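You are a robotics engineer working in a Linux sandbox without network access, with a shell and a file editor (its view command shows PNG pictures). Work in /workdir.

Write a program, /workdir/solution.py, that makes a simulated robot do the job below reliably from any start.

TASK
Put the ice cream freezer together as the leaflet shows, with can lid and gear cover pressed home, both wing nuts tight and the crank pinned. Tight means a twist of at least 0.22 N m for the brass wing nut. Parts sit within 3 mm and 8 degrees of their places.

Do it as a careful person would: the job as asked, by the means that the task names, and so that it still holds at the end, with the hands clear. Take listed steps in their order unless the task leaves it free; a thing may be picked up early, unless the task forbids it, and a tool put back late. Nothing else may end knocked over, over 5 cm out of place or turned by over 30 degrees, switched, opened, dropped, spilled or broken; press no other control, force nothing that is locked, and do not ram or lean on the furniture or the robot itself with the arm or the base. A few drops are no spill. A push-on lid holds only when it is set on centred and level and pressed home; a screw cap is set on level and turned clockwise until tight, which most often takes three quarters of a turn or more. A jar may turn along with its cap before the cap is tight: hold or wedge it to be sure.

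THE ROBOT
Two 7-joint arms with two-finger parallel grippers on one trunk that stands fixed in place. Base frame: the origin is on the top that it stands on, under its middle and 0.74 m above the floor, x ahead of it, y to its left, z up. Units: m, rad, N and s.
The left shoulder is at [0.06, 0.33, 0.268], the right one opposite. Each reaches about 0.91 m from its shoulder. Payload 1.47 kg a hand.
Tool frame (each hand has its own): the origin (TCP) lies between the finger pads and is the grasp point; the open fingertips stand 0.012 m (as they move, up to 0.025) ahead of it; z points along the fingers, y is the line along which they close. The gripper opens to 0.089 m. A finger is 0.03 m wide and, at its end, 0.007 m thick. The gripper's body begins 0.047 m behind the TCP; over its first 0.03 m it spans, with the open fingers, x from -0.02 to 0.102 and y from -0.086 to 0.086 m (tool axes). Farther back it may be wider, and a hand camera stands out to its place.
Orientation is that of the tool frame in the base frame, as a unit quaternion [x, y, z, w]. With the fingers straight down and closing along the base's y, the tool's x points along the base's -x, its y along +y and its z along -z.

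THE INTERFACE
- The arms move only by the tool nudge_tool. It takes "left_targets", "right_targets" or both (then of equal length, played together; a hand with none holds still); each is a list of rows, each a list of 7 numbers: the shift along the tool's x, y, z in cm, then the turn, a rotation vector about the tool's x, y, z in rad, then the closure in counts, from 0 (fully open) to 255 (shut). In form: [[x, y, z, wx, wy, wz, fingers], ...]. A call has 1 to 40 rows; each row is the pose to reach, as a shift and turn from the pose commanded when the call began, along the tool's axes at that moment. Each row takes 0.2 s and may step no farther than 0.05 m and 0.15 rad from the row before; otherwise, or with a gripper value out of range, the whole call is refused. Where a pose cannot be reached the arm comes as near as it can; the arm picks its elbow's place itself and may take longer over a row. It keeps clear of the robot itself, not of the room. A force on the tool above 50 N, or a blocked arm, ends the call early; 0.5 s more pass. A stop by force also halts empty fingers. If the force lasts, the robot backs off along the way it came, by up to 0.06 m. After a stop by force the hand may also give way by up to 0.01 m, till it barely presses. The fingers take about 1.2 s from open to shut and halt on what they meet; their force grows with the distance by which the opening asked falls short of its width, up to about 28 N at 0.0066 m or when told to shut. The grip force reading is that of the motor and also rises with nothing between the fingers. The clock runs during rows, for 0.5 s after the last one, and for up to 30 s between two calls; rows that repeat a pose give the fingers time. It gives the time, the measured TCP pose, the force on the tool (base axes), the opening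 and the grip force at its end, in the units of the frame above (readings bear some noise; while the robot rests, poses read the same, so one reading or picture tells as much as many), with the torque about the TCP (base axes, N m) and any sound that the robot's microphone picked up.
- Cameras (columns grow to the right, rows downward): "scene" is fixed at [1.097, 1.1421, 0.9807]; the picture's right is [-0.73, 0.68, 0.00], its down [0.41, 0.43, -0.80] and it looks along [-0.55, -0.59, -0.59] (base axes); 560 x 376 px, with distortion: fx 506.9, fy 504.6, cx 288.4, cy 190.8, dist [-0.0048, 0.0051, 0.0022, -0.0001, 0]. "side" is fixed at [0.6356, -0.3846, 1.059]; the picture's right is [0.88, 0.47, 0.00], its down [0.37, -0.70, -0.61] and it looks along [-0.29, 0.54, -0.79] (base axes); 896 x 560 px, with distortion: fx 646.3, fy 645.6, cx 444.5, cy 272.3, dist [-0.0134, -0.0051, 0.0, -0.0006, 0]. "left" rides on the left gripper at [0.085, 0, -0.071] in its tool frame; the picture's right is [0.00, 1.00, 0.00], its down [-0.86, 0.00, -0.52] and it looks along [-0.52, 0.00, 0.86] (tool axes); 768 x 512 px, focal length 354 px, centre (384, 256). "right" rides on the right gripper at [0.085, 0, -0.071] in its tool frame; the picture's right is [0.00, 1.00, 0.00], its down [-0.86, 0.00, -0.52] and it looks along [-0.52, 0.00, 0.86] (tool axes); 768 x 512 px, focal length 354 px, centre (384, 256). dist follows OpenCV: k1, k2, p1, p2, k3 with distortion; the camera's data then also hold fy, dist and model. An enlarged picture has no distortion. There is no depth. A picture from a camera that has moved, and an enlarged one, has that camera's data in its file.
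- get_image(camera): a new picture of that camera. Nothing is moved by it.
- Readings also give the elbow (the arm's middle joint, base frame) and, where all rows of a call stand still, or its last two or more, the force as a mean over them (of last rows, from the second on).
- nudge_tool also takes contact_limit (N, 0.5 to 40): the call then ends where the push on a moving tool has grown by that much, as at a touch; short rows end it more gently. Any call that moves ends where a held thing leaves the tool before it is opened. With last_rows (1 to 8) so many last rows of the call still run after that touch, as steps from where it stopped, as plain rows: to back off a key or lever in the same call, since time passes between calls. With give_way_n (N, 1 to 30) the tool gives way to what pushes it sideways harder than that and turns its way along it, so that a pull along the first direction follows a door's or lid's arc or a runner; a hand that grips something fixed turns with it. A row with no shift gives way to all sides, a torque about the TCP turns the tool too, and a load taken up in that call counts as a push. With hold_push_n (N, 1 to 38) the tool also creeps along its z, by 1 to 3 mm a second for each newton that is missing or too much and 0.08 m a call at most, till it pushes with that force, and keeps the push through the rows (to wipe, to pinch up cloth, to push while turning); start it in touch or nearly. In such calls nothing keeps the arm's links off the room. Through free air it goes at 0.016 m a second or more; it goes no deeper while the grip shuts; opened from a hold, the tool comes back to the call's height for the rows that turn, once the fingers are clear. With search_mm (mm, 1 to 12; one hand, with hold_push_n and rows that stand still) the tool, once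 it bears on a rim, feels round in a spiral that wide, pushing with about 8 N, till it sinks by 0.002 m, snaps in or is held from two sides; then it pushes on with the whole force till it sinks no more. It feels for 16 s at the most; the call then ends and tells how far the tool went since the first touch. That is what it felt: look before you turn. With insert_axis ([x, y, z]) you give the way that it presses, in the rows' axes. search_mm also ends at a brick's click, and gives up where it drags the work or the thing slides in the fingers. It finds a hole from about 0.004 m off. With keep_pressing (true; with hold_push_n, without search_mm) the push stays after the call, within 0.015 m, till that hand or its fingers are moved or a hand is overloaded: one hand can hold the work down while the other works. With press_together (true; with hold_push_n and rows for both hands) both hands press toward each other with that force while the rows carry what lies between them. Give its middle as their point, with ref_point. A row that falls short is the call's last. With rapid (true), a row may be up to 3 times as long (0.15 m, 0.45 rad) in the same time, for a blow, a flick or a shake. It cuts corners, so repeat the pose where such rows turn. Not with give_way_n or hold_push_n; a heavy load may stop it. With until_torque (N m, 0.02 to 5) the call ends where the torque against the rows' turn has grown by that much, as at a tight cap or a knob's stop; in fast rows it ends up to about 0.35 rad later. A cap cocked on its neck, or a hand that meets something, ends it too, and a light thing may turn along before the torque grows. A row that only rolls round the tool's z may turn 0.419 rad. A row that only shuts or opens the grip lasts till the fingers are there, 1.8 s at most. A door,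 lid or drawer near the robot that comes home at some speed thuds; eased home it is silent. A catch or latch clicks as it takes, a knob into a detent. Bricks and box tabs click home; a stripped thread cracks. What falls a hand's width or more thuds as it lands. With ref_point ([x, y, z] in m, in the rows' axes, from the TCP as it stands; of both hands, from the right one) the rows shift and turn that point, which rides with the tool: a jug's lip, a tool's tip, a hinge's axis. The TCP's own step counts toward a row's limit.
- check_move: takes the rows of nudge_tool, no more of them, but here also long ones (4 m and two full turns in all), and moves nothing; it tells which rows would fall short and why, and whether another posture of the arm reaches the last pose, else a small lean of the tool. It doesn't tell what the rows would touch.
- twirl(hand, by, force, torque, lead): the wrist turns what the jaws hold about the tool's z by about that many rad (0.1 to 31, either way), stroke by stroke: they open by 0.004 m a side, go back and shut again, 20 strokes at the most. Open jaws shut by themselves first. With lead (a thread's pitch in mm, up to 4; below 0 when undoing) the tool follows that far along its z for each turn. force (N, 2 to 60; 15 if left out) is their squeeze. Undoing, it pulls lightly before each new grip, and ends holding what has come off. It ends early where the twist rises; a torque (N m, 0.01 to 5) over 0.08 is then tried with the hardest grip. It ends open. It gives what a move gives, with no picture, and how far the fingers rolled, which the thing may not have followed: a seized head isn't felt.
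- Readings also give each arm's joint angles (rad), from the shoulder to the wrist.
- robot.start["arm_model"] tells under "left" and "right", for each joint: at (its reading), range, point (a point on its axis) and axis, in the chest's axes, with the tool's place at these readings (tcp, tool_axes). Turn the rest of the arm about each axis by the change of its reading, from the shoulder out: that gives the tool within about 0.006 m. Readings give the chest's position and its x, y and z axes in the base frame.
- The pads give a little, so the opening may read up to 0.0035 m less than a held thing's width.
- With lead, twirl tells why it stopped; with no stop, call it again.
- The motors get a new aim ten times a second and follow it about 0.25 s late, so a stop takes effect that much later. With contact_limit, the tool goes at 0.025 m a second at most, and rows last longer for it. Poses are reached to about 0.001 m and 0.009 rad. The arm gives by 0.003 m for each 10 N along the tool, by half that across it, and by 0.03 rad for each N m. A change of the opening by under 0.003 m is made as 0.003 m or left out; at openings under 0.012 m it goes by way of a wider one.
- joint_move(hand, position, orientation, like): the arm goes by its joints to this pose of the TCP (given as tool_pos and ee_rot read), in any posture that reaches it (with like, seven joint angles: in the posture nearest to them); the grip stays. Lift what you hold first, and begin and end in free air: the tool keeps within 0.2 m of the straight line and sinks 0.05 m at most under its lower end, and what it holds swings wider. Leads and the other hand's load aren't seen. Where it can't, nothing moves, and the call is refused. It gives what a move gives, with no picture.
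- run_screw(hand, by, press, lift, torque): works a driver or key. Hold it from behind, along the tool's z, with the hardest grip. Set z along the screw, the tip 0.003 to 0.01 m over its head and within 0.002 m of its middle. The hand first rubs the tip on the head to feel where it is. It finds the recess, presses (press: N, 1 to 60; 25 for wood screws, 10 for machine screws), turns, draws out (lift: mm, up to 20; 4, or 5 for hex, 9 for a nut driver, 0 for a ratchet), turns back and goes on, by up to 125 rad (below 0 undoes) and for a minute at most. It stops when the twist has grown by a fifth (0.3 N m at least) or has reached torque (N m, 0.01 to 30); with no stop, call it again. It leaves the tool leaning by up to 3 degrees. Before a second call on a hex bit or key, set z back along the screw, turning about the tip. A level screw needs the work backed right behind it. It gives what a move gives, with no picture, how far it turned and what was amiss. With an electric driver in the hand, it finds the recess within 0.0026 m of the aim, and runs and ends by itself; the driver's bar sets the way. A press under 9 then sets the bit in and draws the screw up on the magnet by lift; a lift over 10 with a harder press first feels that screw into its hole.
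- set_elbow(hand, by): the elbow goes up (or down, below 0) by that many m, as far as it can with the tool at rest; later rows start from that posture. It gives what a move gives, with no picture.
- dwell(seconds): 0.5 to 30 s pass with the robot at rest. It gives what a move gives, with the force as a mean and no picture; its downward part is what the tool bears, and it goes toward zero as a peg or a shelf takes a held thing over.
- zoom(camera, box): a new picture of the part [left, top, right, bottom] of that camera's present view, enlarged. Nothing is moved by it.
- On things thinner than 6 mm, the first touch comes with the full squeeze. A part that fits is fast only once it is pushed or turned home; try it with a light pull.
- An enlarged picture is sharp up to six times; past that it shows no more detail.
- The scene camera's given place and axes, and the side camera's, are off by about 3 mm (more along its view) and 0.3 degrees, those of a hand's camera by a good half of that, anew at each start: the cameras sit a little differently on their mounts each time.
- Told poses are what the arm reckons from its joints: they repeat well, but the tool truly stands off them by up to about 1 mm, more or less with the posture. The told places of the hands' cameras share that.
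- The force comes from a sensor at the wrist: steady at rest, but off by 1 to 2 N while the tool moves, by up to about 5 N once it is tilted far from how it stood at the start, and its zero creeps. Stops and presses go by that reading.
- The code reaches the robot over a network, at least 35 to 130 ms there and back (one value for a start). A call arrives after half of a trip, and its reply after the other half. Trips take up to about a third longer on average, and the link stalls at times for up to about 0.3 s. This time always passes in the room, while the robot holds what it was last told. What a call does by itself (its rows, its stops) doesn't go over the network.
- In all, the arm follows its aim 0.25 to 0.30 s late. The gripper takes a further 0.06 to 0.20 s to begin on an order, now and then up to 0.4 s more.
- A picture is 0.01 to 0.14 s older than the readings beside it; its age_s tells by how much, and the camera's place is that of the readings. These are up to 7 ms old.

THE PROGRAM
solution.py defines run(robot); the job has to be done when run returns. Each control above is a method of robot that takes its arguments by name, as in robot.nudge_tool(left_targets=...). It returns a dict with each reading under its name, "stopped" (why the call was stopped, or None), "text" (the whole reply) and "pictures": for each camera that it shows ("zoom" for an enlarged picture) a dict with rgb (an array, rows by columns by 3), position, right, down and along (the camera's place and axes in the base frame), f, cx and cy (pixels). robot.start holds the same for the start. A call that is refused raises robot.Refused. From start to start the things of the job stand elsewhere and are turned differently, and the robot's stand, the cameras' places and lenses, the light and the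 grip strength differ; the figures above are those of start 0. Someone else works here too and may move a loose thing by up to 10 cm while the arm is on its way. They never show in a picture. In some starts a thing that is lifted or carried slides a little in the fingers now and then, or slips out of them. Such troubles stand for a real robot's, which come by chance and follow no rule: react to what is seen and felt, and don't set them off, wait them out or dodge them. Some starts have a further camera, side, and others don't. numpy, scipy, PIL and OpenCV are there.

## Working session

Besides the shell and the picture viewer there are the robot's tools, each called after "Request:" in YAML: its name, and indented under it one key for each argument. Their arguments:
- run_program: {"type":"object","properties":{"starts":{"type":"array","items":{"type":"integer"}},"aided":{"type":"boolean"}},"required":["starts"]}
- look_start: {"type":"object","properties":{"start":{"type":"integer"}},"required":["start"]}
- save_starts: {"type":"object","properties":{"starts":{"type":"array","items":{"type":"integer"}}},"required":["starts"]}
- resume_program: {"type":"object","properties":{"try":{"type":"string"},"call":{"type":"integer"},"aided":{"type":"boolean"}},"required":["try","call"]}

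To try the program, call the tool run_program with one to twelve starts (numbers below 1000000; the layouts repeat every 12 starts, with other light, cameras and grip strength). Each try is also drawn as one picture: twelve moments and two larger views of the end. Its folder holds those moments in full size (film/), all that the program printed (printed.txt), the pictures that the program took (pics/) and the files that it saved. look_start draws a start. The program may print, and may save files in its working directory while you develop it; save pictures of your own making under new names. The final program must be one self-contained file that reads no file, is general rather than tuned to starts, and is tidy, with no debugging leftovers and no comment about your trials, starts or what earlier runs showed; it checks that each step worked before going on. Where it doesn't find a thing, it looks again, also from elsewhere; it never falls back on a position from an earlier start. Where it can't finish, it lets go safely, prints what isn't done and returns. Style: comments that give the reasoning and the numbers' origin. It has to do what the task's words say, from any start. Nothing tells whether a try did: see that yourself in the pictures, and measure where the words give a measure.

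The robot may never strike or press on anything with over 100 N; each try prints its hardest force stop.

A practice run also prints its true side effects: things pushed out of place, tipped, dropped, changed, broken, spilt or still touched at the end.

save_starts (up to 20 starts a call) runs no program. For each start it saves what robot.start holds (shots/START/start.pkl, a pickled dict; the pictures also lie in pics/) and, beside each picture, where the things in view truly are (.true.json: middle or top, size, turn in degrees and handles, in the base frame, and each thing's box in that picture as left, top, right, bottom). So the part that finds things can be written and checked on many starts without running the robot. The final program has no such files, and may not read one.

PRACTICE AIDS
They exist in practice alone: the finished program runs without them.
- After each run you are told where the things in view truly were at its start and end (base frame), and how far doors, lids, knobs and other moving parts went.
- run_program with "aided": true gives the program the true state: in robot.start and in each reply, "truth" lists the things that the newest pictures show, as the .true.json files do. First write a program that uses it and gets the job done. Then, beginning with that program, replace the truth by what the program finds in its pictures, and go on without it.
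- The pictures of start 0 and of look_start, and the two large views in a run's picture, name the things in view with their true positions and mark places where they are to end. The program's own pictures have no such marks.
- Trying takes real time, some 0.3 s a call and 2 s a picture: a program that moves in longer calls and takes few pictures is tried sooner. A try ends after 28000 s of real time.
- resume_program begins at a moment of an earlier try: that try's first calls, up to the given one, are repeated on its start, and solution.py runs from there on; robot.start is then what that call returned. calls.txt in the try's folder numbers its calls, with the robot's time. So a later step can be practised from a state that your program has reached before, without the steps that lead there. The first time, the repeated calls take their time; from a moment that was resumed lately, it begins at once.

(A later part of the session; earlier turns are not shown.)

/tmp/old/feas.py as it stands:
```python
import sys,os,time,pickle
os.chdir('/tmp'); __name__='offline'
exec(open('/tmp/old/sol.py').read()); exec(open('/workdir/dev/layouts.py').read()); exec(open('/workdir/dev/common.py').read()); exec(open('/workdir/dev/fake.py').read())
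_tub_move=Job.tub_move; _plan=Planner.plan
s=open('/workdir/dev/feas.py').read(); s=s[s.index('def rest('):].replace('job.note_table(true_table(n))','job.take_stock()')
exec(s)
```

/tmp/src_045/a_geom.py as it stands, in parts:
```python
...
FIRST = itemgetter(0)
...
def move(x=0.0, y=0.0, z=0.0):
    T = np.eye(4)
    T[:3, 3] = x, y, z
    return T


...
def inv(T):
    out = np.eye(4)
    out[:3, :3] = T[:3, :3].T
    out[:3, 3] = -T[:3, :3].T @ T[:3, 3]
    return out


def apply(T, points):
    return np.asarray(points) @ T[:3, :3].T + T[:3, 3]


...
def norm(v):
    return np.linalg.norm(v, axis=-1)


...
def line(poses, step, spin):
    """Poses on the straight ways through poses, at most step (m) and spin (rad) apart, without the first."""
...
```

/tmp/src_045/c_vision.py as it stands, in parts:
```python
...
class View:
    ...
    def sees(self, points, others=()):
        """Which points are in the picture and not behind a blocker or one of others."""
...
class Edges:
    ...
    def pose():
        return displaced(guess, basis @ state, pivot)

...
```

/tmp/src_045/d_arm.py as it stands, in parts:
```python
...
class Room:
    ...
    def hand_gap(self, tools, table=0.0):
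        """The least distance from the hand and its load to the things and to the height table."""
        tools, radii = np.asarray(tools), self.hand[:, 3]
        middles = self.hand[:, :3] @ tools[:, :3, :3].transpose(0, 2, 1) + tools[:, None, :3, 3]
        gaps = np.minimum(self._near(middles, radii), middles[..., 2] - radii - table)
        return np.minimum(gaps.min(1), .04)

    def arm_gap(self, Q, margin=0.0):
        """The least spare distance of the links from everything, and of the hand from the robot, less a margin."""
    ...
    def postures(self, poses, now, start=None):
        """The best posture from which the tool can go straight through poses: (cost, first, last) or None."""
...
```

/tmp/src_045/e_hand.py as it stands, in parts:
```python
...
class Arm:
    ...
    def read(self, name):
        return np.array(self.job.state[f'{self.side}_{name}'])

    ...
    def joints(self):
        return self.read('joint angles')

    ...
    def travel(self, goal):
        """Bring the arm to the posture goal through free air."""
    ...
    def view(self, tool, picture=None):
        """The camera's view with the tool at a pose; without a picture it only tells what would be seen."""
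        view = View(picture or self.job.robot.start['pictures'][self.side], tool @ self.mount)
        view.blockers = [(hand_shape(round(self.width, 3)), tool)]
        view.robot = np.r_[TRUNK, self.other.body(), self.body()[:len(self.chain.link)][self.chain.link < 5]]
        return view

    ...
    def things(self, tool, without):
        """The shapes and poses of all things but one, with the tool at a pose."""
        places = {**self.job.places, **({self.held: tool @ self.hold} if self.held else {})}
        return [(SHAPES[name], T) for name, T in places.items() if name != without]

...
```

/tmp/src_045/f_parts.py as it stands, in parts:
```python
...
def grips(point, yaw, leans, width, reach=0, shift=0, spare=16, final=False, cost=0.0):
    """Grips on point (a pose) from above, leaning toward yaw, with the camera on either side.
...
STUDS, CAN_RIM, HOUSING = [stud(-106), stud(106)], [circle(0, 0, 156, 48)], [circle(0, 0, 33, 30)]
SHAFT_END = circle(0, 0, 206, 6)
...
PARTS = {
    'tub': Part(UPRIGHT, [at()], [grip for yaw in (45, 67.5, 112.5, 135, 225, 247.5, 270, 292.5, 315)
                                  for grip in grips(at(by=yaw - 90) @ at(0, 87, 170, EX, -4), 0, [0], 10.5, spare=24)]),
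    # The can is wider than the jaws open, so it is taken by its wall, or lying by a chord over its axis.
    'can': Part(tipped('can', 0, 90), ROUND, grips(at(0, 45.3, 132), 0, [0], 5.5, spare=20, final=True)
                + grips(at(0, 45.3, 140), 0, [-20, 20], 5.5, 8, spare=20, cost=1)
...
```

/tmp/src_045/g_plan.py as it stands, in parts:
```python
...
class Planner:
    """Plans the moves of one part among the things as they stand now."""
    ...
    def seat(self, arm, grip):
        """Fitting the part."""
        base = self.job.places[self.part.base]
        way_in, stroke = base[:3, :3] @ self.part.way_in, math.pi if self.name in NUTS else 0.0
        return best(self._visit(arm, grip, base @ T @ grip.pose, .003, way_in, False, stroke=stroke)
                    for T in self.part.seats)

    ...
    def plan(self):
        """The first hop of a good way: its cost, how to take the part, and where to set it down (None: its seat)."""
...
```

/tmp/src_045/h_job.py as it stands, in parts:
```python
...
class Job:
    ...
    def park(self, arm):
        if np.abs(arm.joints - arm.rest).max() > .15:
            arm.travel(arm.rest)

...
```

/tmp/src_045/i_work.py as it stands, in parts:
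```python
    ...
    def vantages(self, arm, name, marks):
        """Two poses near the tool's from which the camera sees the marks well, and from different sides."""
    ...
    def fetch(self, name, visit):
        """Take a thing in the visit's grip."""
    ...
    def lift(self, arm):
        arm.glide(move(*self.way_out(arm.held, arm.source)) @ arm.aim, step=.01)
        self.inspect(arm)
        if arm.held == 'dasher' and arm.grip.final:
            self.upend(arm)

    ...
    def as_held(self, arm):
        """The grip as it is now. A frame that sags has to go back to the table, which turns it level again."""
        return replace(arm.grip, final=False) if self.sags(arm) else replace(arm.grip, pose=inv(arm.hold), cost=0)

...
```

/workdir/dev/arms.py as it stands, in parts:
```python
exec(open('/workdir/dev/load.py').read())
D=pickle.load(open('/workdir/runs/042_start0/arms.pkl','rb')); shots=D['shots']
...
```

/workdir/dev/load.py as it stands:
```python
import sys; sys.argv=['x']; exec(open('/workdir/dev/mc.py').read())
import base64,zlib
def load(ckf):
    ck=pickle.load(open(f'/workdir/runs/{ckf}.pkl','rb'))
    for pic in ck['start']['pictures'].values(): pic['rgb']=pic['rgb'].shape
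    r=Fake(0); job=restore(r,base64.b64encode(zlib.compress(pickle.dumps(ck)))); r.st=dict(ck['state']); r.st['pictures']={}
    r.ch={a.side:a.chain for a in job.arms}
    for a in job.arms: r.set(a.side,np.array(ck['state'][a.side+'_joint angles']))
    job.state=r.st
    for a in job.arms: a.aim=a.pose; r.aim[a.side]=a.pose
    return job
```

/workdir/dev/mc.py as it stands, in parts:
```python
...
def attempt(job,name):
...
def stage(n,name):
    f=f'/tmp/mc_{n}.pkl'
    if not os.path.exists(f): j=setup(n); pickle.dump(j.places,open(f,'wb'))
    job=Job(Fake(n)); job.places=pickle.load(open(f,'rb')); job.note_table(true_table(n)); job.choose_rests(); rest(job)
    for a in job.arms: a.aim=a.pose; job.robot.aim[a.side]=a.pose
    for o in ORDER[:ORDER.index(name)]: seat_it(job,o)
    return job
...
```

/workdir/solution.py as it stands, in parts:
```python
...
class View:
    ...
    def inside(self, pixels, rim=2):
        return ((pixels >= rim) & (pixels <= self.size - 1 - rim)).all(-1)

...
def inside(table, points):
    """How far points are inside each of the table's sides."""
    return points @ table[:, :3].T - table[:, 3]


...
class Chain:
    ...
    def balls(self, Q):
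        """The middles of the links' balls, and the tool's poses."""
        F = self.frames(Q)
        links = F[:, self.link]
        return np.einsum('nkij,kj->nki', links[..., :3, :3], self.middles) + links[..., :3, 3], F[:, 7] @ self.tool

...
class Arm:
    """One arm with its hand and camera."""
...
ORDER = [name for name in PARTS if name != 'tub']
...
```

```bash
cd /workdir && ls runs/045_start92 | head -40; cat dev/mc.py; sed -n 60,209p src/c_vision.py
```

```text
calls.txt
ck_0041_can.pkl
ck_0083_dasher.pkl
ck_0122_lid.pkl
ck_0169_frame.pkl
ck_0546_nut1.pkl
ck_0577_nut1.pkl
ck_0708_nut2.pkl
ck_0735_nut2.pkl
ck_0879_gear.pkl
ck_0922_cover.pkl
ck_0964_crank.pkl
ck_0994_crank.pkl
ck_1018_crank.pkl
ck_1075_crank.pkl
ck_1089_crank.pkl
ck_1137_crank.pkl
ck_1180_pin.pkl
ck_survey.pkl
det1035_crank.pkl
det1041_crank.pkl
det1094_crank.pkl
det1100_crank.pkl
f001.pkl
f001_fingers.jpg
f002.pkl
f002_fingers.jpg
f003.pkl
f003_tub.jpg
f004.pkl
f004_tub.jpg
f005.pkl
f005_tub.jpg
f006.pkl
f006_can.jpg
f007.pkl
f007_can.jpg
f008.pkl
f008_can.jpg
f009.pkl
# offline: run install() with perfect vision on a kinematic stand-in, from random dropped poses
import sys,os,io,contextlib,traceback
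os.chdir('/tmp'); __name__='offline'
_argv=sys.argv; sys.argv=['x']; exec(open('/workdir/dev/feas.py').read()); sys.argv=_argv
LINES=[]
def log(*a): LINES.append(' '.join(f'{x:.4g}' if isinstance(x,float) else str(x) for x in a))
def print(*a,**k): LINES.append('PRINT '+' '.join(map(str,a)))
import builtins; say=lambda *a: builtins.print(*a,flush=True)
Job.call=_call
Job.locate=lambda s,arm,name,shift=0: None
Job.inspect=lambda s,arm: True
Job.snap=lambda s,arm,*a: (None,arm.pose)
Job.measure=lambda s,arm,name,guess,*a,**k: (guess,1.)
Job.press=lambda s,arm,n: True
_fetch=Job.fetch
def fetch(s,name,visit): Fake.grip=visit.grip.width; return _fetch(s,name,visit)
Job.fetch=fetch
Fake.grip=0; _nudge=Fake.nudge_tool
def nudge(s,**k):
    r=_nudge(s,**k)
    for h in s.ch:
        if k.get(h+'_targets') and s.st[h+'_width']<s.grip-.003: s.st[h+'_width']=s.grip
    return s.st
Fake.nudge_tool=nudge
def insert(s,arm,seat,way,lean): arm.glide(seat@inv(arm.hold)); return 0.
Job.insert=insert
def screw(s,arm,name):
    s.places[name]=s.places['tub']@PARTS[name].seats[0]; arm.held=None; arm.jaws(WINGS_CLEAR); arm.glide(arm.aim@move(z=-BACK))
Job.screw=screw
def attempt(job,name):
    LINES.clear(); t=time.process_time()
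    try: _install(job,name); ok=True
    except Trouble as e: ok=False
    plans=[l.split() for l in LINES if l.startswith('PLAN')]
    msgs={}
    for l in LINES:
        if l.startswith(('PRINT','FAKE')): k=l.replace('PRINT the ','').replace('; trying again',''); msgs[k]=msgs.get(k,0)+1
    return ok,' '.join(p[-1] if 'NONE' in p else p[p.index('grip')-1][0]+p[p.index('grip')+1] for p in plans[:7])+' %.0fs '%(time.process_time()-t)+(str(msgs) if msgs else '')
def drop(job,name,rng):
    """A random pose near the way from where the part lies to the tub."""
    a,b=job.places[name][:3,3]*(1,1,0),job.places['tub'][:3,3]; sh=SHAPES[name]
    tree=cKDTree(np.concatenate([apply(T,SHAPES[o].cloud()[0]) for o,T in job.places.items() if o!=name]+[ar.chain.foot+.07*T[:3,0][None] for ar in job.arms for T in turns(24)])*(1,1,0))
    while 1:
        k=rng.integers(len(PARTS[name].rests)); R=PARTS[name].rests[k]
        p=a+rng.random()*(b-a)+np.r_[rng.normal(size=2)*.06,0]
        T=move(*p)@turn(EZ*rng.random()*7)@move(*-apply(R,sh.middle)*(1,1,0))@R
        if tree.query(apply(T,sh.cloud()[0])*(1,1,0))[0].min()>.002 and norm(p-b)>.09 and all(n@p>o+.03 for n,o in job.walls) and min(norm(p-ar.chain.foot) for ar in job.arms)>.08: return T,k
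_cache={}
def stage(n,name):
    f=f'/tmp/mc_{n}.pkl'
    if not os.path.exists(f): j=setup(n); pickle.dump(j.places,open(f,'wb'))
    job=Job(Fake(n)); job.places=pickle.load(open(f,'rb')); job.note_table(true_table(n)); job.choose_rests(); rest(job)
    for a in job.arms: a.aim=a.pose; job.robot.aim[a.side]=a.pose
    for o in ORDER[:ORDER.index(name)]: seat_it(job,o)
    return job
if sys.argv[0].endswith('mc.py'):
    mode=sys.argv[1]; names=[x.replace('_',' ') for x in sys.argv[2].split(',')] if sys.argv[2]!='all' else ORDER
    for seed in map(int,sys.argv[3:]):
        for name in names:
            job=stage(seed%12,name); info=''
            if mode=='drop':
                T,k=drop(job,name,np.random.default_rng([seed,ORDER.index(name)])); job.places[name]=T
                m=apply(T,SHAPES[name].middle); info='rest%d tub%.0f foot%.0f'%(k,1e3*norm((m-job.places['tub'][:3,3])[:2]),1e3*min(norm(m-a.chain.foot) for a in job.arms))
            try: ok,txt=attempt(job,name)
            except Exception: ok,txt=False,traceback.format_exc()[-400:]
            say(seed,name,'ok' if ok else 'FAIL',info,txt)
    def sees(self, points, others=()):
        """Which points are in the picture and not behind a blocker or one of others."""
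        seen = self.inside(self.project(points)) & (self.depth(points) > .02)
        rays = unit(points - self.eye)
        middles, radii = self.robot[:, :3] - self.eye, self.robot[:, 3]
        along = rays @ middles.T
        seen &= ~((along ** 2 > norm(middles) ** 2 - radii ** 2) & (along > radii + .02)
                  & (along < norm(points - self.eye)[:, None] - radii)).any(1)
        for shape, T in [*others, *self.blockers]:
            k = seen & (norm(np.cross(rays, apply(T, shape.middle) - self.eye)) < shape.radius)
            if k.any():
                back = inv(T)
                seen[k] = ~hidden(apply(back, points[k]), apply(back, self.eye), shape.faces)
        return seen

    def slopes(self, blur):
        """The colour slopes along u and v after a blur of so many pixels, scaled to the height of a step."""
        blur = round(1.4 ** round(math.log(max(blur, 1), 1.4)), 2)
        if blur not in self._known:
            # The root evens out the contrast of dark and bright paint.
            soft = cv2.GaussianBlur(np.sqrt(self.rgb.astype(np.float32) + 8) * 16, (0, 0), blur)
            gain = math.hypot(blur, .8) * 2.5 / 8
            self._known[blur] = [cv2.Sobel(soft, -1, *order, scale=gain) for order in ((1, 0), (0, 1))]
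        return self._known[blur]

    def contrast(self, pixels, normals, blur):
        """The colour step across normals at pixels, less half of that along them."""
        u, v = (np.ascontiguousarray(pixels[..., i], np.float32) for i in (0, 1))
        du, dv = (cv2.remap(s, u, v, cv2.INTER_LINEAR) for s in self.slopes(blur))
        nu, nv = normals[..., :1].astype(np.float32), normals[..., 1:].astype(np.float32)
        return np.maximum(norm(du * nu + dv * nv) - .5 * norm(du * nv - dv * nu), 0)


def outline(shape, T, view, count):
    """About count points on the shape's visible edges and the edges' directions, in its own frame."""
    eye = apply(inv(T), view.eye)
    facing = np.einsum('ijk,ik->ij', shape.sides, eye - shape.ends[:, 0]) > 0
    ends = shape.ends[(facing[:, 0] != facing[:, 1]) | (facing.any(1) & shape.sharp)]
    ends = ends[(view.depth(apply(T, ends)) > .02).all(1)]
    if not len(ends):
        return np.zeros((0, 3)), np.zeros((0, 3))
    pixels = view.project(apply(T, ends))
    run = np.r_[0, np.cumsum(norm(pixels[:, 1] - pixels[:, 0]) + 1e-6)]
    at = np.arange(1, run[-1], max(2.5, run[-1] / (8 * count)))
    k = np.searchsorted(run, at) - 1
    along = ends[k, 1] - ends[k, 0]
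    points = ends[k, 0] + along * ((at - run[k]) / (run[k + 1] - run[k]))[:, None]
    k = np.flatnonzero(view.inside(view.project(apply(T, points))))
    k = k[::max(1, len(k) // (2 * count))]
    k = k[view.sees(apply(T, points[k]), [(shape, T)])]
    return points[k], unit(along[k])


class Edges:
    """A shape's edge points as one view shows them at the pose T."""

    def __init__(self, view, T, points, along, pivot):
        self.view = view
        self.points = apply(T, points)
        self.pixels = view.project(self.points)
        tangent = unit(view.project(apply(T, points + along * 1e-4)) - self.pixels)
        self.normals = tangent[:, ::-1] * (1, -1)
        self.scale = view.f / view.depth(self.points)
        # Pixels across the edge for each m of shift and each rad of turn about pivot.
        lean = -np.einsum('ij,ij->i', self.normals, self.pixels - view.centre) / view.f
        way = np.c_[self.normals, lean] @ view.pose[:3, :3].T * self.scale[:, None]
        self.jacobian = np.c_[way, np.cross(self.points - pivot, way)]

    def score(self, steps, pivot, blur):
        """For each trial step, the sum over the points of how clear an edge lies under them (0 to 1)."""
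        k = slice(None, None, max(1, len(self.points) // 150))
        turns = Rotation.from_rotvec(steps[:, 3:]).as_matrix()
        points = (self.points[k] - pivot) @ turns.transpose(0, 2, 1) + (pivot + steps[:, None, :3])
        step = self.view.contrast(self.view.project(points), self.normals[k], blur)
        return (step / (step + 25)).mean(1) * len(self.points)

    def nearest(self, reach, blur):
        """For each point, the offset in pixels of the best edge within reach, and its contrast."""
        offsets = np.linspace(-1, 1, 25) * reach
        step = self.view.contrast(self.pixels[:, None] + offsets[:, None] * self.normals[:, None],
                                  self.normals[:, None], blur)
        left, mid, right = step[:, :-2], step[:, 1:-1], step[:, 2:]
        merit = ((mid > left) & (mid >= right)) * mid / (mid + 25) * (1 - .7 * (offsets[1:-1] / reach) ** 2)
        i, k = np.arange(len(step)), merit.argmax(1)
        left, mid, right = left[i, k], mid[i, k], right[i, k]
        fine = np.clip(.5 * (right - left) / np.maximum(2 * mid - left - right, 1e-6), -.5, .5)
        return offsets[k + 1] + fine * reach / 12, mid * (merit[i, k] > 0)


def fit(shape, guess, views, spread, axes=np.eye(3), pivot=None, count=250):
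    """Refine a shape's pose; returns it and, for each view, the share of its edge points that lie on edges.

    spread tells how far off the guess may be: three shifts along axes and three turns
    about them at pivot (a point of the shape). Trial poses are drawn in ever narrower
    clouds to get near, then robust least squares settle on the nearest edges.
    """
    rng = np.random.default_rng(0)
    pivot = apply(guess, shape.middle if pivot is None else pivot)
    basis = np.kron(np.eye(2), axes) * np.asarray(spread)
    state = np.zeros(6)
    corners = apply(guess, shape.ends.reshape(-1, 3))
    views = [view.cut(corners, 3 * (max(spread[:3]) + shape.radius * max(spread[3:]))) for view in views]

    def pose():
        return displaced(guess, basis @ state, pivot)

    def trace():
        found = [(view, outline(shape, pose(), view, count)) for view in views]
        return [(view, points) for view, points in found if len(points[0]) > 8]

    def edges(lines):
        return [Edges(view, pose(), *points, pivot + (basis @ state)[:3]) for view, points in lines]

    lines = trace()
    if not lines:
        return guess, np.zeros(len(views))
    cloud = np.eye(6)
    for _ in range(7):
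        now = edges(lines)
        widths = [np.median(norm(e.jacobian @ basis @ cloud)) for e in now]
        if max(widths) < 1.5:
            break
        trials = rng.normal(size=(900, 6)) @ cloud.T * rng.choice([.5, 1, 1.5], (900, 1))
        trials[0] = 0
        score = sum(e.score(trials @ basis.T, pivot + (basis @ state)[:3], min(width / 4, 8))
                    for e, width in zip(now, widths)) / sum(len(e.points) for e in now)
        best = trials[np.argsort(.001 * norm(state + trials) ** 2 - score)[:30]]
        state = state + best[:8].mean(0)
        cloud = np.linalg.cholesky(.7 * np.cov(best.T) + .12 * cloud @ cloud.T + 1e-12 * np.eye(6))
    for reach in (8, 6, 4, 3, 2.5, 2.5):
        if reach in (8, 3):
            lines = trace()
            if not lines:
                return guess, np.zeros(len(views))
        now = edges(lines)
        # Reach is meant for an enlarged picture, at some 10 pixels a mm.
        reaches = [reach * np.clip(np.median(e.scale) * MM / 10, .45, 1) for e in now]
        found = [e.nearest(r, max(1, r / 4)) for e, r in zip(now, reaches)]
        offset, contrast = (np.concatenate(x) for x in zip(*found))
        width = np.concatenate([np.full(len(e.points), r / 3) for e, r in zip(now, reaches)])
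        A = np.concatenate([e.jacobian for e in now]) @ basis
        step = np.zeros(6)
        for _ in range(5):
            # Neighbouring points err together, so ten of them count as one.
            weight = contrast / (contrast + 25) / (1 + ((offset - A @ step) / width) ** 2) ** 2 / width ** 2 / 10
            step = np.linalg.solve((A.T * weight) @ A + np.eye(6), (A.T * weight) @ offset - state)
        state = state + step
    hits = (contrast > 10) & (np.abs(offset - A @ step) < 2.2 * width)
    shares = dict(zip((e.view for e in now), map(np.mean, np.split(hits, np.cumsum([len(e.points) for e in now])[:-1]))))
    return pose(), np.array([shares.get(view, 0) for view in views])
```

```bash
cd /workdir && cat > /tmp/v92.py <<'EOF'
exec(open('/workdir/dev/load.py').read())
job=load('045_start92/ck_0169_frame')
name='frame'
take,stop=job.plan(name)
arm=take.arm; say(arm.side, PARTS[name].grips.index(take.grip), stop is None)
job.park(arm.other); job.fetch(name,take); job.lift(arm)
visit=Planner(job,name).seat(arm,job.as_held(arm)); say('visit',visit.cost,visit.posture.round(2))
arm.travel(visit.posture)
say('joints',arm.joints.round(2), 'pose',arm.pose.round(3))
room=arm.room(); start=arm.aim
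say('hand gap',room.hand_gap([start]),'arm gap',room.arm_gap(arm.joints[None]),'post',room.postures([start,start],arm.joints,arm.joints))
groups=[apply(job.places['tub'],m) for m in STUDS]+[apply(job.places['dasher'],SHAFT_END)]
points=np.concatenate(groups)
out=[]
for shift in np.mgrid[-2:3,-2:3,0:2].reshape(3,-1).T*.04:
    tool=move(*shift)@start; view=arm.view(tool); seen=view.sees(points,arm.things(tool,None)); rays=points-view.eye
    way=[start,tool,start]
    out.append((np.mean(seen*np.minimum(.13/norm(rays),1))-.3*norm(shift),shift,[view.sees(g,arm.things(tool,None)).mean().round(2) for g in groups],room.hand_gap(line(way,.015,.1)).min().round(4),bool(room.postures([start]+way,arm.joints,arm.joints))))
for o in sorted(out,key=FIRST,reverse=True): say(round(o[0],3),*o[1:])
say([ (inv(start)@t)[:3,3].round(3) for t in job.vantages(arm,'tub',groups)])
EOF
timeout 500 python3 /tmp/v92.py; sed -n 200,214p runs/045_start92/log.txt | cut -c1-220
```

```text
left 3 True
visit 3.7401267750511327 [-0.77 -1.21  0.43  2.56  0.6   1.82 -1.94]
joints [-0.75 -1.2   0.42  2.56  0.59  1.81 -1.92] pose [[ 0.128 -0.991  0.028  0.259]
 [-0.97  -0.131 -0.205  0.261]
 [ 0.207 -0.001 -0.978  0.3  ]
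 [ 0.     0.     0.     1.   ]]
hand gap [0.027] arm gap [-0.004] post None
0.657 [0.04 0.04 0.  ] [np.float64(1.0), np.float64(1.0), np.float64(1.0)] 0.0268 False
0.657 [-0.04  0.04  0.  ] [np.float64(1.0), np.float64(1.0), np.float64(1.0)] 0.0257 False
0.606 [0.   0.04 0.  ] [np.float64(1.0), np.float64(1.0), np.float64(0.62)] 0.0254 False
0.579 [-0.04 -0.08  0.  ] [np.float64(1.0), np.float64(1.0), np.float64(1.0)] 0.0254 False
0.569 [ 0.04 -0.04  0.  ] [np.float64(1.0), np.float64(1.0), np.float64(0.62)] 0.0254 False
0.546 [-0.04  0.04  0.04] [np.float64(1.0), np.float64(1.0), np.float64(1.0)] 0.0268 False
0.546 [0.04 0.04 0.04] [np.float64(1.0), np.float64(1.0), np.float64(1.0)] 0.0268 False
0.522 [-0.08  0.04  0.04] [np.float64(1.0), np.float64(1.0), np.float64(1.0)] 0.0268 False
0.471 [0.   0.04 0.04] [np.float64(1.0), np.float64(1.0), np.float64(0.38)] 0.0268 False
0.466 [-0.04 -0.04  0.  ] [np.float64(0.75), np.float64(0.81), np.float64(0.62)] 0.0255 False
0.454 [-0.04 -0.08  0.04] [np.float64(0.81), np.float64(1.0), np.float64(1.0)] 0.0268 False
0.453 [ 0.   -0.04  0.  ] [np.float64(0.94), np.float64(0.94), np.float64(0.0)] 0.0262 False
0.44 [ 0.   -0.08  0.  ] [np.float64(1.0), np.float64(1.0), np.float64(0.0)] 0.0256 False
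0.431 [ 0.04 -0.08  0.  ] [np.float64(1.0), np.float64(1.0), np.float64(0.0)] 0.0254 False
0.417 [-0.08  0.04  0.  ] [np.float64(1.0), np.float64(0.0), np.float64(1.0)] 0.0257 False
0.396 [0.08 0.08 0.04] [np.float64(0.5), np.float64(1.0), np.float64(0.88)] 0.0268 False
0.385 [ 0.08 -0.04  0.  ] [np.float64(1.0), np.float64(0.25), np.float64(1.0)] 0.0256 False
0.379 [ 0.   -0.08  0.04] [np.float64(1.0), np.float64(1.0), np.float64(0.0)] 0.0268 False
0.373 [ 0.04 -0.08  0.04] [np.float64(1.0), np.float64(1.0), np.float64(0.0)] 0.0268 False
0.369 [0.04 0.08 0.04] [np.float64(0.75), np.float64(0.75), np.float64(0.62)] 0.0268 False
0.326 [ 0.08 -0.08  0.  ] [np.float64(0.94), np.float64(0.19), np.float64(1.0)] 0.0254 False
0.32 [ 0.08 -0.08  0.04] [np.float64(1.0), np.float64(0.31), np.float64(1.0)] 0.0268 False
0.309 [ 0.04 -0.04  0.04] [np.float64(0.81), np.float64(0.75), np.float64(0.0)] 0.0268 False
0.277 [0.08 0.04 0.04] [np.float64(1.0), np.float64(0.0), np.float64(1.0)] 0.0268 False
0.264 [-0.08 -0.08  0.  ] [np.float64(0.0), np.float64(0.88), np.float64(1.0)] 0.0255 False
0.261 [ 0.08 -0.04  0.04] [np.float64(0.94), np.float64(0.0), np.float64(1.0)] 0.0268 False
0.25 [-0.08 -0.08  0.04] [np.float64(0.0), np.float64(1.0), np.float64(1.0)] 0.0268 False
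0.249 [ 0.   -0.04  0.04] [np.float64(0.62), np.float64(0.62), np.float64(0.0)] 0.0268 False
0.217 [-0.08 -0.04  0.  ] [np.float64(0.0), np.float64(0.5), np.float64(1.0)] 0.0254 False
0.215 [0.08 0.04 0.  ] [np.float64(0.0), np.float64(0.31), np.float64(1.0)] 0.0256 False
0.202 [0.   0.08 0.04] [np.float64(0.5), np.float64(0.5), np.float64(0.12)] 0.0268 False
0.167 [-0.08  0.    0.04] [np.float64(0.0), np.float64(0.62), np.float64(0.62)] 0.0268 False
0.129 [0.08 0.08 0.  ] [np.float64(0.0), np.float64(0.5), np.float64(0.12)] 0.0268 False
0.095 [0. 0. 0.] [np.float64(0.06), np.float64(0.06), np.float64(0.38)] 0.0268 False
0.091 [-0.04  0.    0.04] [np.float64(0.25), np.float64(0.25), np.float64(0.0)] 0.0268 False
0.082 [-0.04  0.    0.  ] [np.float64(0.19), np.float64(0.19), np.float64(0.0)] 0.0254 False
0.081 [-0.04 -0.04  0.04] [np.float64(0.12), np.float64(0.38), np.float64(0.0)] 0.0268 False
0.076 [-0.04  0.08  0.04] [np.float64(0.25), np.float64(0.25), np.float64(0.0)] 0.0268 False
0.059 [-0.08  0.    0.  ] [np.float64(0.0), np.float64(0.12), np.float64(0.38)] 0.0254 False
0.052 [0.04 0.08 0.  ] [np.float64(0.12), np.float64(0.19), np.float64(0.0)] 0.0268 False
0.041 [-0.08  0.08  0.04] [np.float64(0.19), np.float64(0.19), np.float64(0.0)] 0.0268 False
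0.032 [0.   0.   0.04] [np.float64(0.06), np.float64(0.06), np.float64(0.12)] 0.0268 False
0.027 [-0.08 -0.04  0.04] [np.float64(0.0), np.float64(0.06), np.float64(0.38)] 0.0268 False
0.015 [0.08 0.   0.  ] [np.float64(0.19), np.float64(0.0), np.float64(0.0)] 0.0254 False
0.007 [0.   0.08 0.  ] [np.float64(0.06), np.float64(0.06), np.float64(0.0)] 0.0254 False
-0.012 [0.04 0.   0.  ] [np.float64(0.0), np.float64(0.0), np.float64(0.0)] 0.0262 False
-0.017 [0.04 0.   0.04] [np.float64(0.0), np.float64(0.0), np.float64(0.0)] 0.0268 False
-0.027 [-0.04  0.08  0.  ] [np.float64(0.0), np.float64(0.0), np.float64(0.0)] 0.0253 False
-0.027 [0.08 0.   0.04] [np.float64(0.0), np.float64(0.0), np.float64(0.0)] 0.0268 False
-0.034 [-0.08  0.08  0.  ] [np.float64(0.0), np.float64(0.0), np.float64(0.0)] 0.0257 False
[array([0., 0., 0.])]
180 t=380.4 jaws l [223.2 465.5  40.1] F [0.8 0.3 0.9] M [ 0.03  0.19 -0.08] w=22.0  
181 t=382.0 lift l [223.1 465.7  80.1] F [ 0.5 -0.4 -3.7] M [ 0.17  0.06 -0.02] w=22.0  
  fit#43 rate frame n=1 q=[0.33] d= [ 0.02  0.09 -0.12] r= [ 0.25 -0.62  0.19]
  fit#44 rate frame n=1 q=[0.59] d= [-0.65  0.31  0.37] r= [-0.14 -3.19  0.08]
183 t=390.6 travel l [228.2 409.4 519.9] F [ 0.7  0.1 -4.3] M [ 0.08  0.14 -0.04] w=22.0  
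184 t=394.9 travel l [259.1 262.2 298.9] F [ 0.7  0.  -3.4] M [ 0.13  0.12 -0.03] w=22.0  
  fit#45 rate frame n=1 q=[0.61] d= [0.03 0.07 0.03] r= [-0.04 -0.23  0.06]
  fit#46 rate frame n=1 q=[0.61] d= [-0.05  0.1   0.34] r= [-0.07 -0.5   0.07]
186 t=396.8 sight l [259.4 262.4 298.9] F [ 0.6 -0.1 -3.3] M [ 0.16  0.11 -0.03] w=22.0  
189 t=398.9 sight l [259.4 262.4 298.9] F [ 0.5  0.  -3.6] M [ 0.13  0.08 -0.02] w=22.0  
  fit#47 sight tub n=1 q=[0.] d= [0. 0. 0.] r= [0. 0. 0.]
  fit#48 sight tub n=1 q=[0.] d= [0. 0. 0.] r= [0. 0. 0.]
PRINT the tub is not where it was; trying again
190 t=402.7 travel l [268.4 159.  362.7] F [ 0.9 -0.2 -3.8] M [ 0.15  0.07 -0.02] w=22.0  
191 t=404.5 travel l [298.  259.7 366.2] F [ 0.7 -0.4 -3.9] M [ 0.18  0.06 -0.03] w=22.0  
```

```bash
cd /workdir && for s in 89 97; do echo == $s; grep -n -B9 -A8 "left the tool" runs/045_start$s/log.txt | grep -v JOINTS | cut -c1-230 | head -60; done; echo; grep -h -A1 -B1 " lay .*contact_limit': 3" runs/04[1-5]_start*/log.txt | grep "w=4[4-8]" | cut -c1-150 | head -80
```

```text
== 89
409-401 t=725.8 travel l [415.1 358.7  79. ] F [-0.1 -0.3 -1. ] M [0.   0.01 0.01] w=46.8  
410-402 t=726.9 travel l [415.3 358.1  80.7] F [-0.1 -0.3 -1. ] M [0.   0.02 0.  ] w=46.8  
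411-403 t=734.0 travel l [442.1 351.2 191.4] F [ 0.2 -0.5 -0.9] M [-0.05  0.04 -0.01] w=46.8  
412-404 t=735.0 travel l [441.8 350.8 190.9] F [-0.1 -0.4 -0.7] M [-0.03  0.01  0.01] w=46.8  
413-405 t=737.0 travel l [441.9 350.6  71.5] F [-0.2 -0.3 -0.9] M [-0.06  0.    0.03] w=46.8  
414-  fit#96 rate nut n=1 q=[0.8] d= [ 0.24 -0.02  0.18] r= [ 0.15  0.52 -0.33]
415-  fit#97 rate nut n=1 q=[0.78] d= [ 0.28 -0.03  0.3 ] r= [ 0.22  0.6  -0.34]
416-407 t=739.4 lay l [441.4 351.2  36.6] F [-0.1 -0.5 -0.6] M [-0.01  0.    0.02] w=46.8 {'contact_limit': 8} 
417:408 t=741.7 lay l [442.  350.7  27.7] F [ 0.1 -1.  -0.8] M [-0.01  0.04 -0.02] w=33.8 {'contact_limit': 3} stopped in row 9 (left hand): the held thing left the tool; the commanded pose is now the measured one
418-PRINT the nut 2 has slipped in the fingers; trying again
419-410 t=746.1 recover l [442.1 350.9  68.1] F [-0.1 -0.4 -1.1] M [-0.09  0.03  0.02] w=4.0 {'contact_limit': 15} 
420-411 t=751.1 travel l [441.9 350.6  71.1] F [-0.1 -0.4 -0.9] M [-0.06  0.02  0.02] w=4.0  
421-  fit#98 rate nut n=1 q=[0.] d= [ 0.02  0.   -0.  ] r= [ 0.   -0.   -0.01]
422-  fit#99 rate nut n=1 q=[0.01] d= [ 0.12 -0.04 -0.58] r= [-0.04 -0.44 -0.03]
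423-  fit#100 rate nut n=1 q=[0.] d= [ 0.   -0.03 -0.14] r= [-0.01 -0.05  0.01]
424-  fit#101 rate nut n=1 q=[0.01] d= [ 0.05 -0.03 -0.68] r= [-0.   -0.49  0.01]
425-  fit#102 rate nut n=1 q=[0.01] d= [ 0.01 -0.01 -0.06] r= [-0.01 -0.03  0.01]
== 97

275 t=519.3 lay r [178.9 -39.3  33.3] F [ 0.9 -0.3  1.2] M [-0.06  0.08  0.07] w=47.4 {'contact_limit': 8} 
276 t=521.5 lay r [179.4 -39.   28.6] F [ 1.2 -0.9  1.6] M [0.03 0.1  0.07] w=47.4 {'contact_limit': 3} stopped in row 8 (right hand): the force on th
305 t=591.9 lay l [ 259.5 -139.9   33.7] F [ 0.2 -0.2 -0.2] M [0.02 0.01 0.02] w=48.0 {'contact_limit': 8} 
306 t=594.4 lay l [ 259.5 -140.2   27. ] F [0.1 0.5 0.5] M [-0.02  0.01  0.03] w=48.0 {'contact_limit': 3} stopped in row 9 (left hand): the force on 
340 t=648.1 lay r [ 269.5 -144.9   30.8] F [0.8 0.  0.3] M [-0.02  0.07  0.04] w=46.7 {'contact_limit': 8} 
341 t=649.8 lay r [ 270.1 -144.7   27.7] F [0.8 0.3 0.7] M [-0.07  0.11  0.06] w=46.7 {'contact_limit': 3} stopped in row 6 (right hand): the force on
563 t=1016.1 lay r [ 430.9 -142.7   29.3] F [ 0.1 -0.4  0.9] M [0.04 0.03 0.02] w=48.0 {'contact_limit': 8} 
564 t=1018.2 lay r [ 431.4 -142.2   24.5] F [ 0.  -0.2  1.4] M [ 0.01 -0.02  0.02] w=48.0 {'contact_limit': 3} stopped in row 8 (right hand): the forc
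588 t=1060.7 lay r [ 423.6 -151.6   34.5] F [ 1.4 -0.3  2. ] M [-0.2   0.16  0.15] w=47.7 {'contact_limit': 8} 
589 t=1063.0 lay r [ 423.6 -151.7   29. ] F [ 0.8 -0.7  3.1] M [-0.17  0.11  0.12] w=47.7 {'contact_limit': 3} stopped in row 9 (right hand): the forc
261 t=504.4 lay l [445.4 337.9  33.5] F [ 0.2  0.2 -2.1] M [-0.17 -0.03  0.07] w=47.6 {'contact_limit': 8} 
262 t=506.8 lay l [445.1 337.8  27.6] F [ 0.4  0.2 -1.6] M [-0.18 -0.01  0.05] w=47.6 {'contact_limit': 3} stopped in row 9 (left hand): the force on 
289 t=548.6 lay l [399.8  18.6  38. ] F [ 2.3 -3.8 -2.5] M [ 0.21  0.42 -0.55] w=45.8 {'contact_limit': 8} 
319 t=602.1 lay l [283.7  11.6  32.2] F [-1.3  2.7  1.1] M [-0.38 -0.03 -0.27] w=46.9 {'contact_limit': 8} 
320 t=604.3 lay l [283.7  11.   27.6] F [-1.4  2.6  1.8] M [-0.35 -0.03 -0.26] w=46.9 {'contact_limit': 3} stopped in row 8 (left hand): the force on 
545 t=969.5 lay r [445.7 151.2  37.4] F [ 2.2 -1.3  1.1] M [-0.02  0.06  0.17] w=47.6 {'contact_limit': 8} 
546 t=972.0 lay r [445.3 151.5  31.9] F [ 2.1 -1.5  2.1] M [-0.04  0.03  0.14] w=47.6 {'contact_limit': 3} stopped in row 9 (right hand): the force on
259 t=501.4 lay l [340.1 -16.4  36.2] F [0.1 0.5 0.1] M [-0.06  0.02  0.02] w=47.9 {'contact_limit': 8} 
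260 t=503.7 lay l [340.3 -16.8  31.7] F [-0.1  0.8  0.6] M [-0.09  0.01  0.01] w=47.9 {'contact_limit': 3} stopped in row 8 (left hand): the force on 
295 t=575.1 lay l [337.2 -22.   37.5] F [-0.2  0.1 -0.1] M [-0.03  0.01 -0.02] w=46.9 {'contact_limit': 8} 
296 t=577.6 lay l [337.1 -21.5  30.9] F [-0.1  0.5 -0.1] M [-0.06  0.01 -0.06] w=46.9 {'contact_limit': 3} stopped in row 9 (left hand): the force on 
230 t=428.7 lay l [447.  305.   33.8] F [ 0.4 -0.1  0. ] M [ 0.01  0.01 -0.04] w=48.1 {'contact_limit': 8} 
231 t=430.9 lay l [447.2 304.8  29. ] F [0.3 0.2 0.9] M [ 0.01  0.02 -0.02] w=48.1 {'contact_limit': 3} stopped in row 9 (left hand): the force on the
402 t=712.9 lay l [439.2 458.2  30.9] F [ 0.4 -0.1  0.4] M [-0.07 -0.01  0.03] w=48.1 {'contact_limit': 8} 
403 t=714.7 lay l [439.  458.1  27.6] F [ 0.4 -0.2  1. ] M [-0.04  0.02  0.04] w=48.1 {'contact_limit': 3} stopped in row 6 (left hand): the force on 
221 t=404.4 lay r [179.   40.1  31.2] F [ 0.5 -0.2  0.6] M [ 0.03  0.   -0.03] w=48.0 {'contact_limit': 8} 
222 t=406.1 lay r [179.2  40.2  28.1] F [ 0.9 -0.3  1. ] M [ 0.03  0.04 -0.03] w=48.0 {'contact_limit': 3} stopped in row 6 (right hand): the force on
247 t=458.6 lay r [194.   31.9  32.8] F [ 0.9 -0.4  0.4] M [ 0.03  0.05 -0.01] w=48.0 {'contact_limit': 8} 
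248 t=460.7 lay r [194.5  31.7  28.2] F [ 0.8 -0.8  1. ] M [ 0.08  0.02 -0.04] w=48.0 {'contact_limit': 3} stopped in row 7 (right hand): the force on
421 t=776.2 lay l [445.7 377.2  33.7] F [ 0.3 -0.5  0.1] M [ 0.07  0.03 -0.04] w=48.0 {'contact_limit': 8} 
422 t=778.4 lay l [445.5 377.4  28.7] F [ 0.1 -0.5  0.5] M [ 0.07  0.05 -0.05] w=48.0 {'contact_limit': 3} stopped in row 8 (left hand): the force on 
451 t=820.3 lay l [444.7 379.3  37.4] F [ 0.6 -0.6  0.1] M [ 0.06  0.03 -0.08] w=46.8 {'contact_limit': 8} 
241 t=407.2 lay l [440.1 139.2  36.9] F [-0.7 -2.6 -1.9] M [ 0.37  0.07 -0.26] w=47.6 {'contact_limit': 8} 
242 t=409.6 lay l [440.4 139.1  31. ] F [-0.8 -2.3 -1.1] M [ 0.37  0.09 -0.24] w=47.6 {'contact_limit': 3} stopped in row 9 (left hand): the force on 
411 t=701.7 lay r [332.   96.4  30.9] F [ 0.3  0.7 -0.5] M [-0.09  0.04  0.07] w=48.1 {'contact_limit': 8} 
412 t=703.5 lay r [332.   96.6  28.3] F [ 0.3 -0.1  0.3] M [0.02 0.08 0.04] w=48.1 {'contact_limit': 3} stopped in row 6 (right hand): the force on th
148 t=283.1 jaws r [199.   42.4  43.2] F [ 0.  -0.3  0.2] M [0.05 0.   0.01] w=44.4  
244 t=455.8 lay l [378.6  80.8  33.4] F [-0.8 -0.9  1. ] M [ 0.07 -0.15 -0.08] w=48.0 {'contact_limit': 8} 
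245 t=458.1 lay l [379.4  80.8  27.6] F [-0.9 -1.2  1.5] M [ 0.1  -0.19 -0.11] w=48.0 {'contact_limit': 3} stopped in row 9 (left hand): the force on 
274 t=527.3 lay r [379.9  78.3  38.5] F [0.2 0.2 0.1] M [ 0.03 -0.08  0.08] w=46.8 {'contact_limit': 8} 
275 t=529.7 lay r [380.   77.9  32.3] F [-0.2 -0.1  0.5] M [ 0.05 -0.06  0.04] w=46.8 {'contact_limit': 3} stopped in row 9 (right hand): the force on
457 t=827.7 lay l [395.7 442.9  37. ] F [-1.1 -2.9  1.7] M [ 0.08 -0.25 -0.41] w=47.5 {'contact_limit': 8} 
458 t=830.1 lay l [395.9 442.9  31.2] F [-0.8 -2.9  2. ] M [ 0.12 -0.18 -0.38] w=47.5 {'contact_limit': 3} stopped in row 10 (left hand): the force on
221 t=394.7 lay r [427.7 121.1  29.6] F [-0.7  0.1 -0.5] M [-0.01 -0.11  0.03] w=47.6 {'contact_limit': 8} 
222 t=396.9 lay r [427.7 121.1  24.3] F [-1.3  0.4  0.1] M [-0.07 -0.19  0.02] w=47.6 {'contact_limit': 3} stopped in row 8 (right hand): the force on
246 t=435.9 lay r [442.5 129.   31.4] F [-3.  -0.1  0.5] M [-0.01 -0.38 -0.05] w=46.8 {'contact_limit': 8} 
247 t=437.9 lay r [442.7 129.3  28.1] F [-3.5  0.1  1.2] M [-0.03 -0.44 -0.05] w=46.8 {'contact_limit': 3} stopped in row 7 (right hand): the force on
443 t=771.1 lay l [391.8  31.3  31.9] F [ 0.1 -0.6 -0.1] M [0.06 0.03 0.07] w=46.8 {'contact_limit': 8} 
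444 t=772.8 lay l [391.9  31.3  27.9] F [ 0.  -0.5  0.5] M [0.08 0.04 0.06] w=46.8 {'contact_limit': 3} stopped in row 6 (left hand): the force on the
228 t=416.9 lay l [358.4  20.9  32.9] F [-0.1 -0.6  0. ] M [ 0.04 -0.01 -0.05] w=48.0 {'contact_limit': 8} 
229 t=419.1 lay l [358.7  20.6  27.6] F [-0.1 -0.7  0.5] M [ 0.06 -0.03 -0.06] w=48.0 {'contact_limit': 3} stopped in row 8 (left hand): the force on 
254 t=462.9 lay r [359.   17.8  37.3] F [-2.1 -0.1 -2. ] M [ 0.06  0.09 -0.07] w=46.7 {'contact_limit': 8} 
255 t=465.4 lay r [358.8  17.8  31.1] F [-2.3 -0.3 -1.3] M [ 0.07  0.07 -0.08] w=46.7 {'contact_limit': 3} stopped in row 9 (right hand): the force on
416 t=750.6 lay r [445.  125.6  37.4] F [ 0.9 -2.4  1.9] M [0.04 0.31 0.36] w=47.6 {'contact_limit': 8} 
417 t=753.1 lay r [445.2 126.1  31.3] F [ 1.2 -2.2  2.4] M [0.05 0.3  0.36] w=47.6 {'contact_limit': 3} stopped in row 9 (right hand): the force on th
509 t=940.0 lay l [400.2  23.4  33.5] F [ 0.1  0.  -0.3] M [-0.01  0.02  0.02] w=48.0 {'contact_limit': 8} 
510 t=942.0 lay l [400.3  23.1  28.8] F [-0.2  0.1  0.5] M [ 0.    0.01 -0.01] w=48.0 {'contact_limit': 3} stopped in row 7 (left hand): the force on 
195 t=375.3 jaws l [178.6 -97.7  42.9] F [0.2 0.1 0. ] M [-0.03  0.02  0.01] w=44.5  
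299 t=565.4 lay r [179.1 -39.7  33.2] F [ 1.1 -0.3  1.1] M [-0.06  0.11  0.08] w=48.0 {'contact_limit': 8} 
300 t=567.5 lay r [178.7 -39.4  27.9] F [ 1.1 -0.5  0.8] M [0.   0.14 0.08] w=48.0 {'contact_limit': 3} stopped in row 8 (right hand): the force on th
411 t=965.5 lay l [ 293.5 -154.2   34.2] F [ 0.   0.1 -0.2] M [-0.02  0.01  0.01] w=48.0 {'contact_limit': 8} 
412 t=967.8 lay l [ 293.  -153.7   27.6] F [-0.1 -0.1  0.7] M [0.03 0.03 0.01] w=48.0 {'contact_limit': 3} stopped in row 9 (left hand): the force on 
441 t=1014.7 lay r [ 302.  -160.9   32.2] F [ 0.3 -0.5  1. ] M [-0.04 -0.02  0.01] w=46.7 {'contact_limit': 8} 
442 t=1016.6 lay r [ 302.4 -161.    27.7] F [ 1.1 -0.4  1.7] M [-0.05  0.05  0.05] w=46.7 {'contact_limit': 3} stopped in row 7 (right hand): the forc
619 t=1297.2 lay l [ 359.6 -179.7   37.5] F [ 0.5 -0.1 -0.3] M [0.01 0.04 0.02] w=47.7 {'contact_limit': 8} 
620 t=1299.8 lay l [ 359.8 -180.3   30.7] F [ 0.4 -0.7  0.4] M [0.04 0.04 0.07] w=47.7 {'contact_limit': 3} stopped in row 9 (left hand): the force on
263 t=478.2 lay l [450.6  85.8  31. ] F [ 0.5  0.  -0.2] M [ 0.    0.06 -0.01] w=48.0 {'contact_limit': 8} 
264 t=480.2 lay l [451.2  85.7  27.4] F [ 0.4 -0.3  0.7] M [ 0.01  0.03 -0.02] w=48.0 {'contact_limit': 3} stopped in row 7 (left hand): the force on 
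446 t=859.5 lay l [450.6  86.3  31.4] F [ 0.2  0.2 -0.1] M [-0.02  0.01  0.02] w=48.0 {'contact_limit': 8} 
447 t=861.7 lay l [450.8  86.1  27.1] F [0.2 0.  0.4] M [-0.01  0.03  0.01] w=48.0 {'contact_limit': 3} stopped in row 8 (left hand): the force on the
216 t=398.4 lay l [438.8 457.9  31.3] F [0.1 0.  0.1] M [-0.08 -0.04  0.01] w=48.1 {'contact_limit': 8} 
217 t=400.1 lay l [438.9 457.8  27.6] F [ 0.4 -0.2  0.8] M [-0.07 -0.01  0.02] w=48.1 {'contact_limit': 3} stopped in row 6 (left hand): the force on 
370 t=664.5 lay l [433.6 307.8  31.8] F [0.4 0.  0.5] M [ 0.14  0.05 -0.06] w=48.1 {'contact_limit': 8} 
371 t=666.3 lay l [433.7 307.7  27.7] F [0.5 0.1 0.8] M [ 0.12  0.05 -0.06] w=48.1 {'contact_limit': 3} stopped in row 7 (left hand): the force on the
157 t=316.3 jaws r [197.6  44.2  43.4] F [-0.3  0.   0.4] M [ 0.   -0.04  0.  ] w=44.4  
251 t=491.5 lay l [378.4  81.9  33.4] F [-0.8 -1.2  1.2] M [ 0.11 -0.16 -0.09] w=48.0 {'contact_limit': 8} 
252 t=494.0 lay l [378.5  81.8  27.8] F [-1.  -1.3  2. ] M [ 0.13 -0.21 -0.12] w=48.0 {'contact_limit': 3} stopped in row 10 (left hand): the force on
279 t=535.3 lay r [381.8  82.1  37. ] F [0.1 0.2 0. ] M [ 0.01 -0.05  0.08] w=46.8 {'contact_limit': 8} 
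280 t=537.8 lay r [382.2  82.2  31.4] F [-0.1  0.1  0.2] M [ 0.07 -0.01  0.06] w=46.8 {'contact_limit': 3} stopped in row 9 (right hand): the force on
466 t=827.4 lay l [395.6 443.1  37.4] F [-1.3 -2.4  0.5] M [ 0.11 -0.11 -0.3 ] w=47.5 {'contact_limit': 8} 
```

```bash
cd /workdir && cat > dev/ways.py <<'EOF'
# offline: length of the carried ways, and how near they come to the table's edge
import sys; _a=sys.argv; sys.argv=['x']; exec(open('/workdir/dev/mc.py').read()); sys.argv=_a
ACC=[]
_cy=Arm._carry
def carry(s,a,b):
    P=(s.chain.balls(np.linspace(a,b,21))[1]@s.hold)[:,:3,3]
    ACC.append((norm(np.diff(P,axis=0)).sum(),inside(s.job.table,P).min(),P[:,2].max()))
    return _cy(s,a,b)
Arm._carry=carry
tot=0
for seed in map(int,sys.argv[1:]):
    row=[]
    for name in ORDER:
        job=stage(seed%12,name); ACC.clear(); t=time.process_time()
        try: ok,txt=attempt(job,name)
        except Exception: ok,txt=False,traceback.format_exc()[-400:]
        A=np.array(ACC+[(0,1,0)]); tot+=A[:,0].sum()
        row.append('%s%s %.2f/%.0f%s'%(name[:3],'' if ok else ' FAIL',A[:,0].sum(),100*A[:,1].min(),' '+txt[txt.index('{'):] if '{' in txt else '' if ok else txt))
    say(seed,' | '.join(row))
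say('total',round(tot,1),'cpu',round(time.process_time()))
EOF
head -12 dev/feas.py | cut -c1-200; cp solution.py /tmp/sol_before.py
(timeout 570 python3 dev/ways.py 0 1 2 3 4 5 > /tmp/ways_a0.txt 2>&1 & timeout 570 python3 dev/ways.py 6 7 8 9 10 11 > /tmp/ways_a1.txt 2>&1; wait); cat /tmp/ways_a0.txt /tmp/ways_a1.txt
```

```text
import sys,os
os.chdir('/tmp'); __name__='offline'
exec(open('/workdir/solution.py').read()); exec(open('/workdir/dev/fake.py').read())
def rest(job):
    for a in job.arms: job.robot.set(a.side,a.rest)
    job.state=job.robot.st
def setup(n):
    job=Job(Fake(n)); job.places={k:ortho(T) for k,T in LAYOUTS[n%12].items()}; job.note_table(true_table(n))
    T=job.places['crank']; job.places['crank']=T@turn(EY*-2.5*DEG)@at(by=3) if T[2,0]<0 else T
    old=job.places['tub']; job.places['tub']=_tub_move(job); job.shifted=(norm(job.places['tub'][:3,3]-old[:3,3])*1e3,rotvec(job.places['tub']@inv(old))[2]/DEG)
    job.choose_rests(); rest(job)
    return job
0 can 0.66/23 | das 0.53/9 | lid 0.54/13 | fra 0.81/14 | nut 2.18/-8 | nut 0.67/3 | gea 0.72/6 | cov 0.68/14 | cra 0.92/10 | pin 0.46/23
1 can 0.43/19 | das 0.46/9 | lid 0.77/19 | fra 0.57/17 | nut 0.81/5 | nut 1.22/3 | gea 0.78/13 | cov 0.67/0 | cra 0.82/4 | pin 0.49/17
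2 can 0.36/22 | das 0.44/11 | lid 0.60/17 | fra 0.57/18 | nut 0.94/2 | nut 1.43/-3 | gea 0.79/4 | cov 0.63/6 | cra 1.03/-5 | pin 0.51/20
6 can 0.59/23 | das 0.59/14 | lid 0.69/13 | fra 0.54/23 | nut 2.21/-11 | nut 0.68/5 | gea 0.62/7 | cov 0.59/22 | cra 0.68/18 | pin 0.37/19
7 can 0.38/24 | das 0.74/11 | lid 0.51/20 | fra 0.81/14 | nut 0.75/7 | nut 1.22/-11 | gea 0.66/16 | cov 0.65/11 | cra 1.09/-4 | pin 0.54/5
8 can 0.66/14 | das 0.65/10 | lid 0.56/23 | fra 0.85/19 | nut 1.17/7 | nut 1.00/-11 | gea 0.63/13 | cov 0.73/13 | cra 0.70/17 | pin 0.72/6
```

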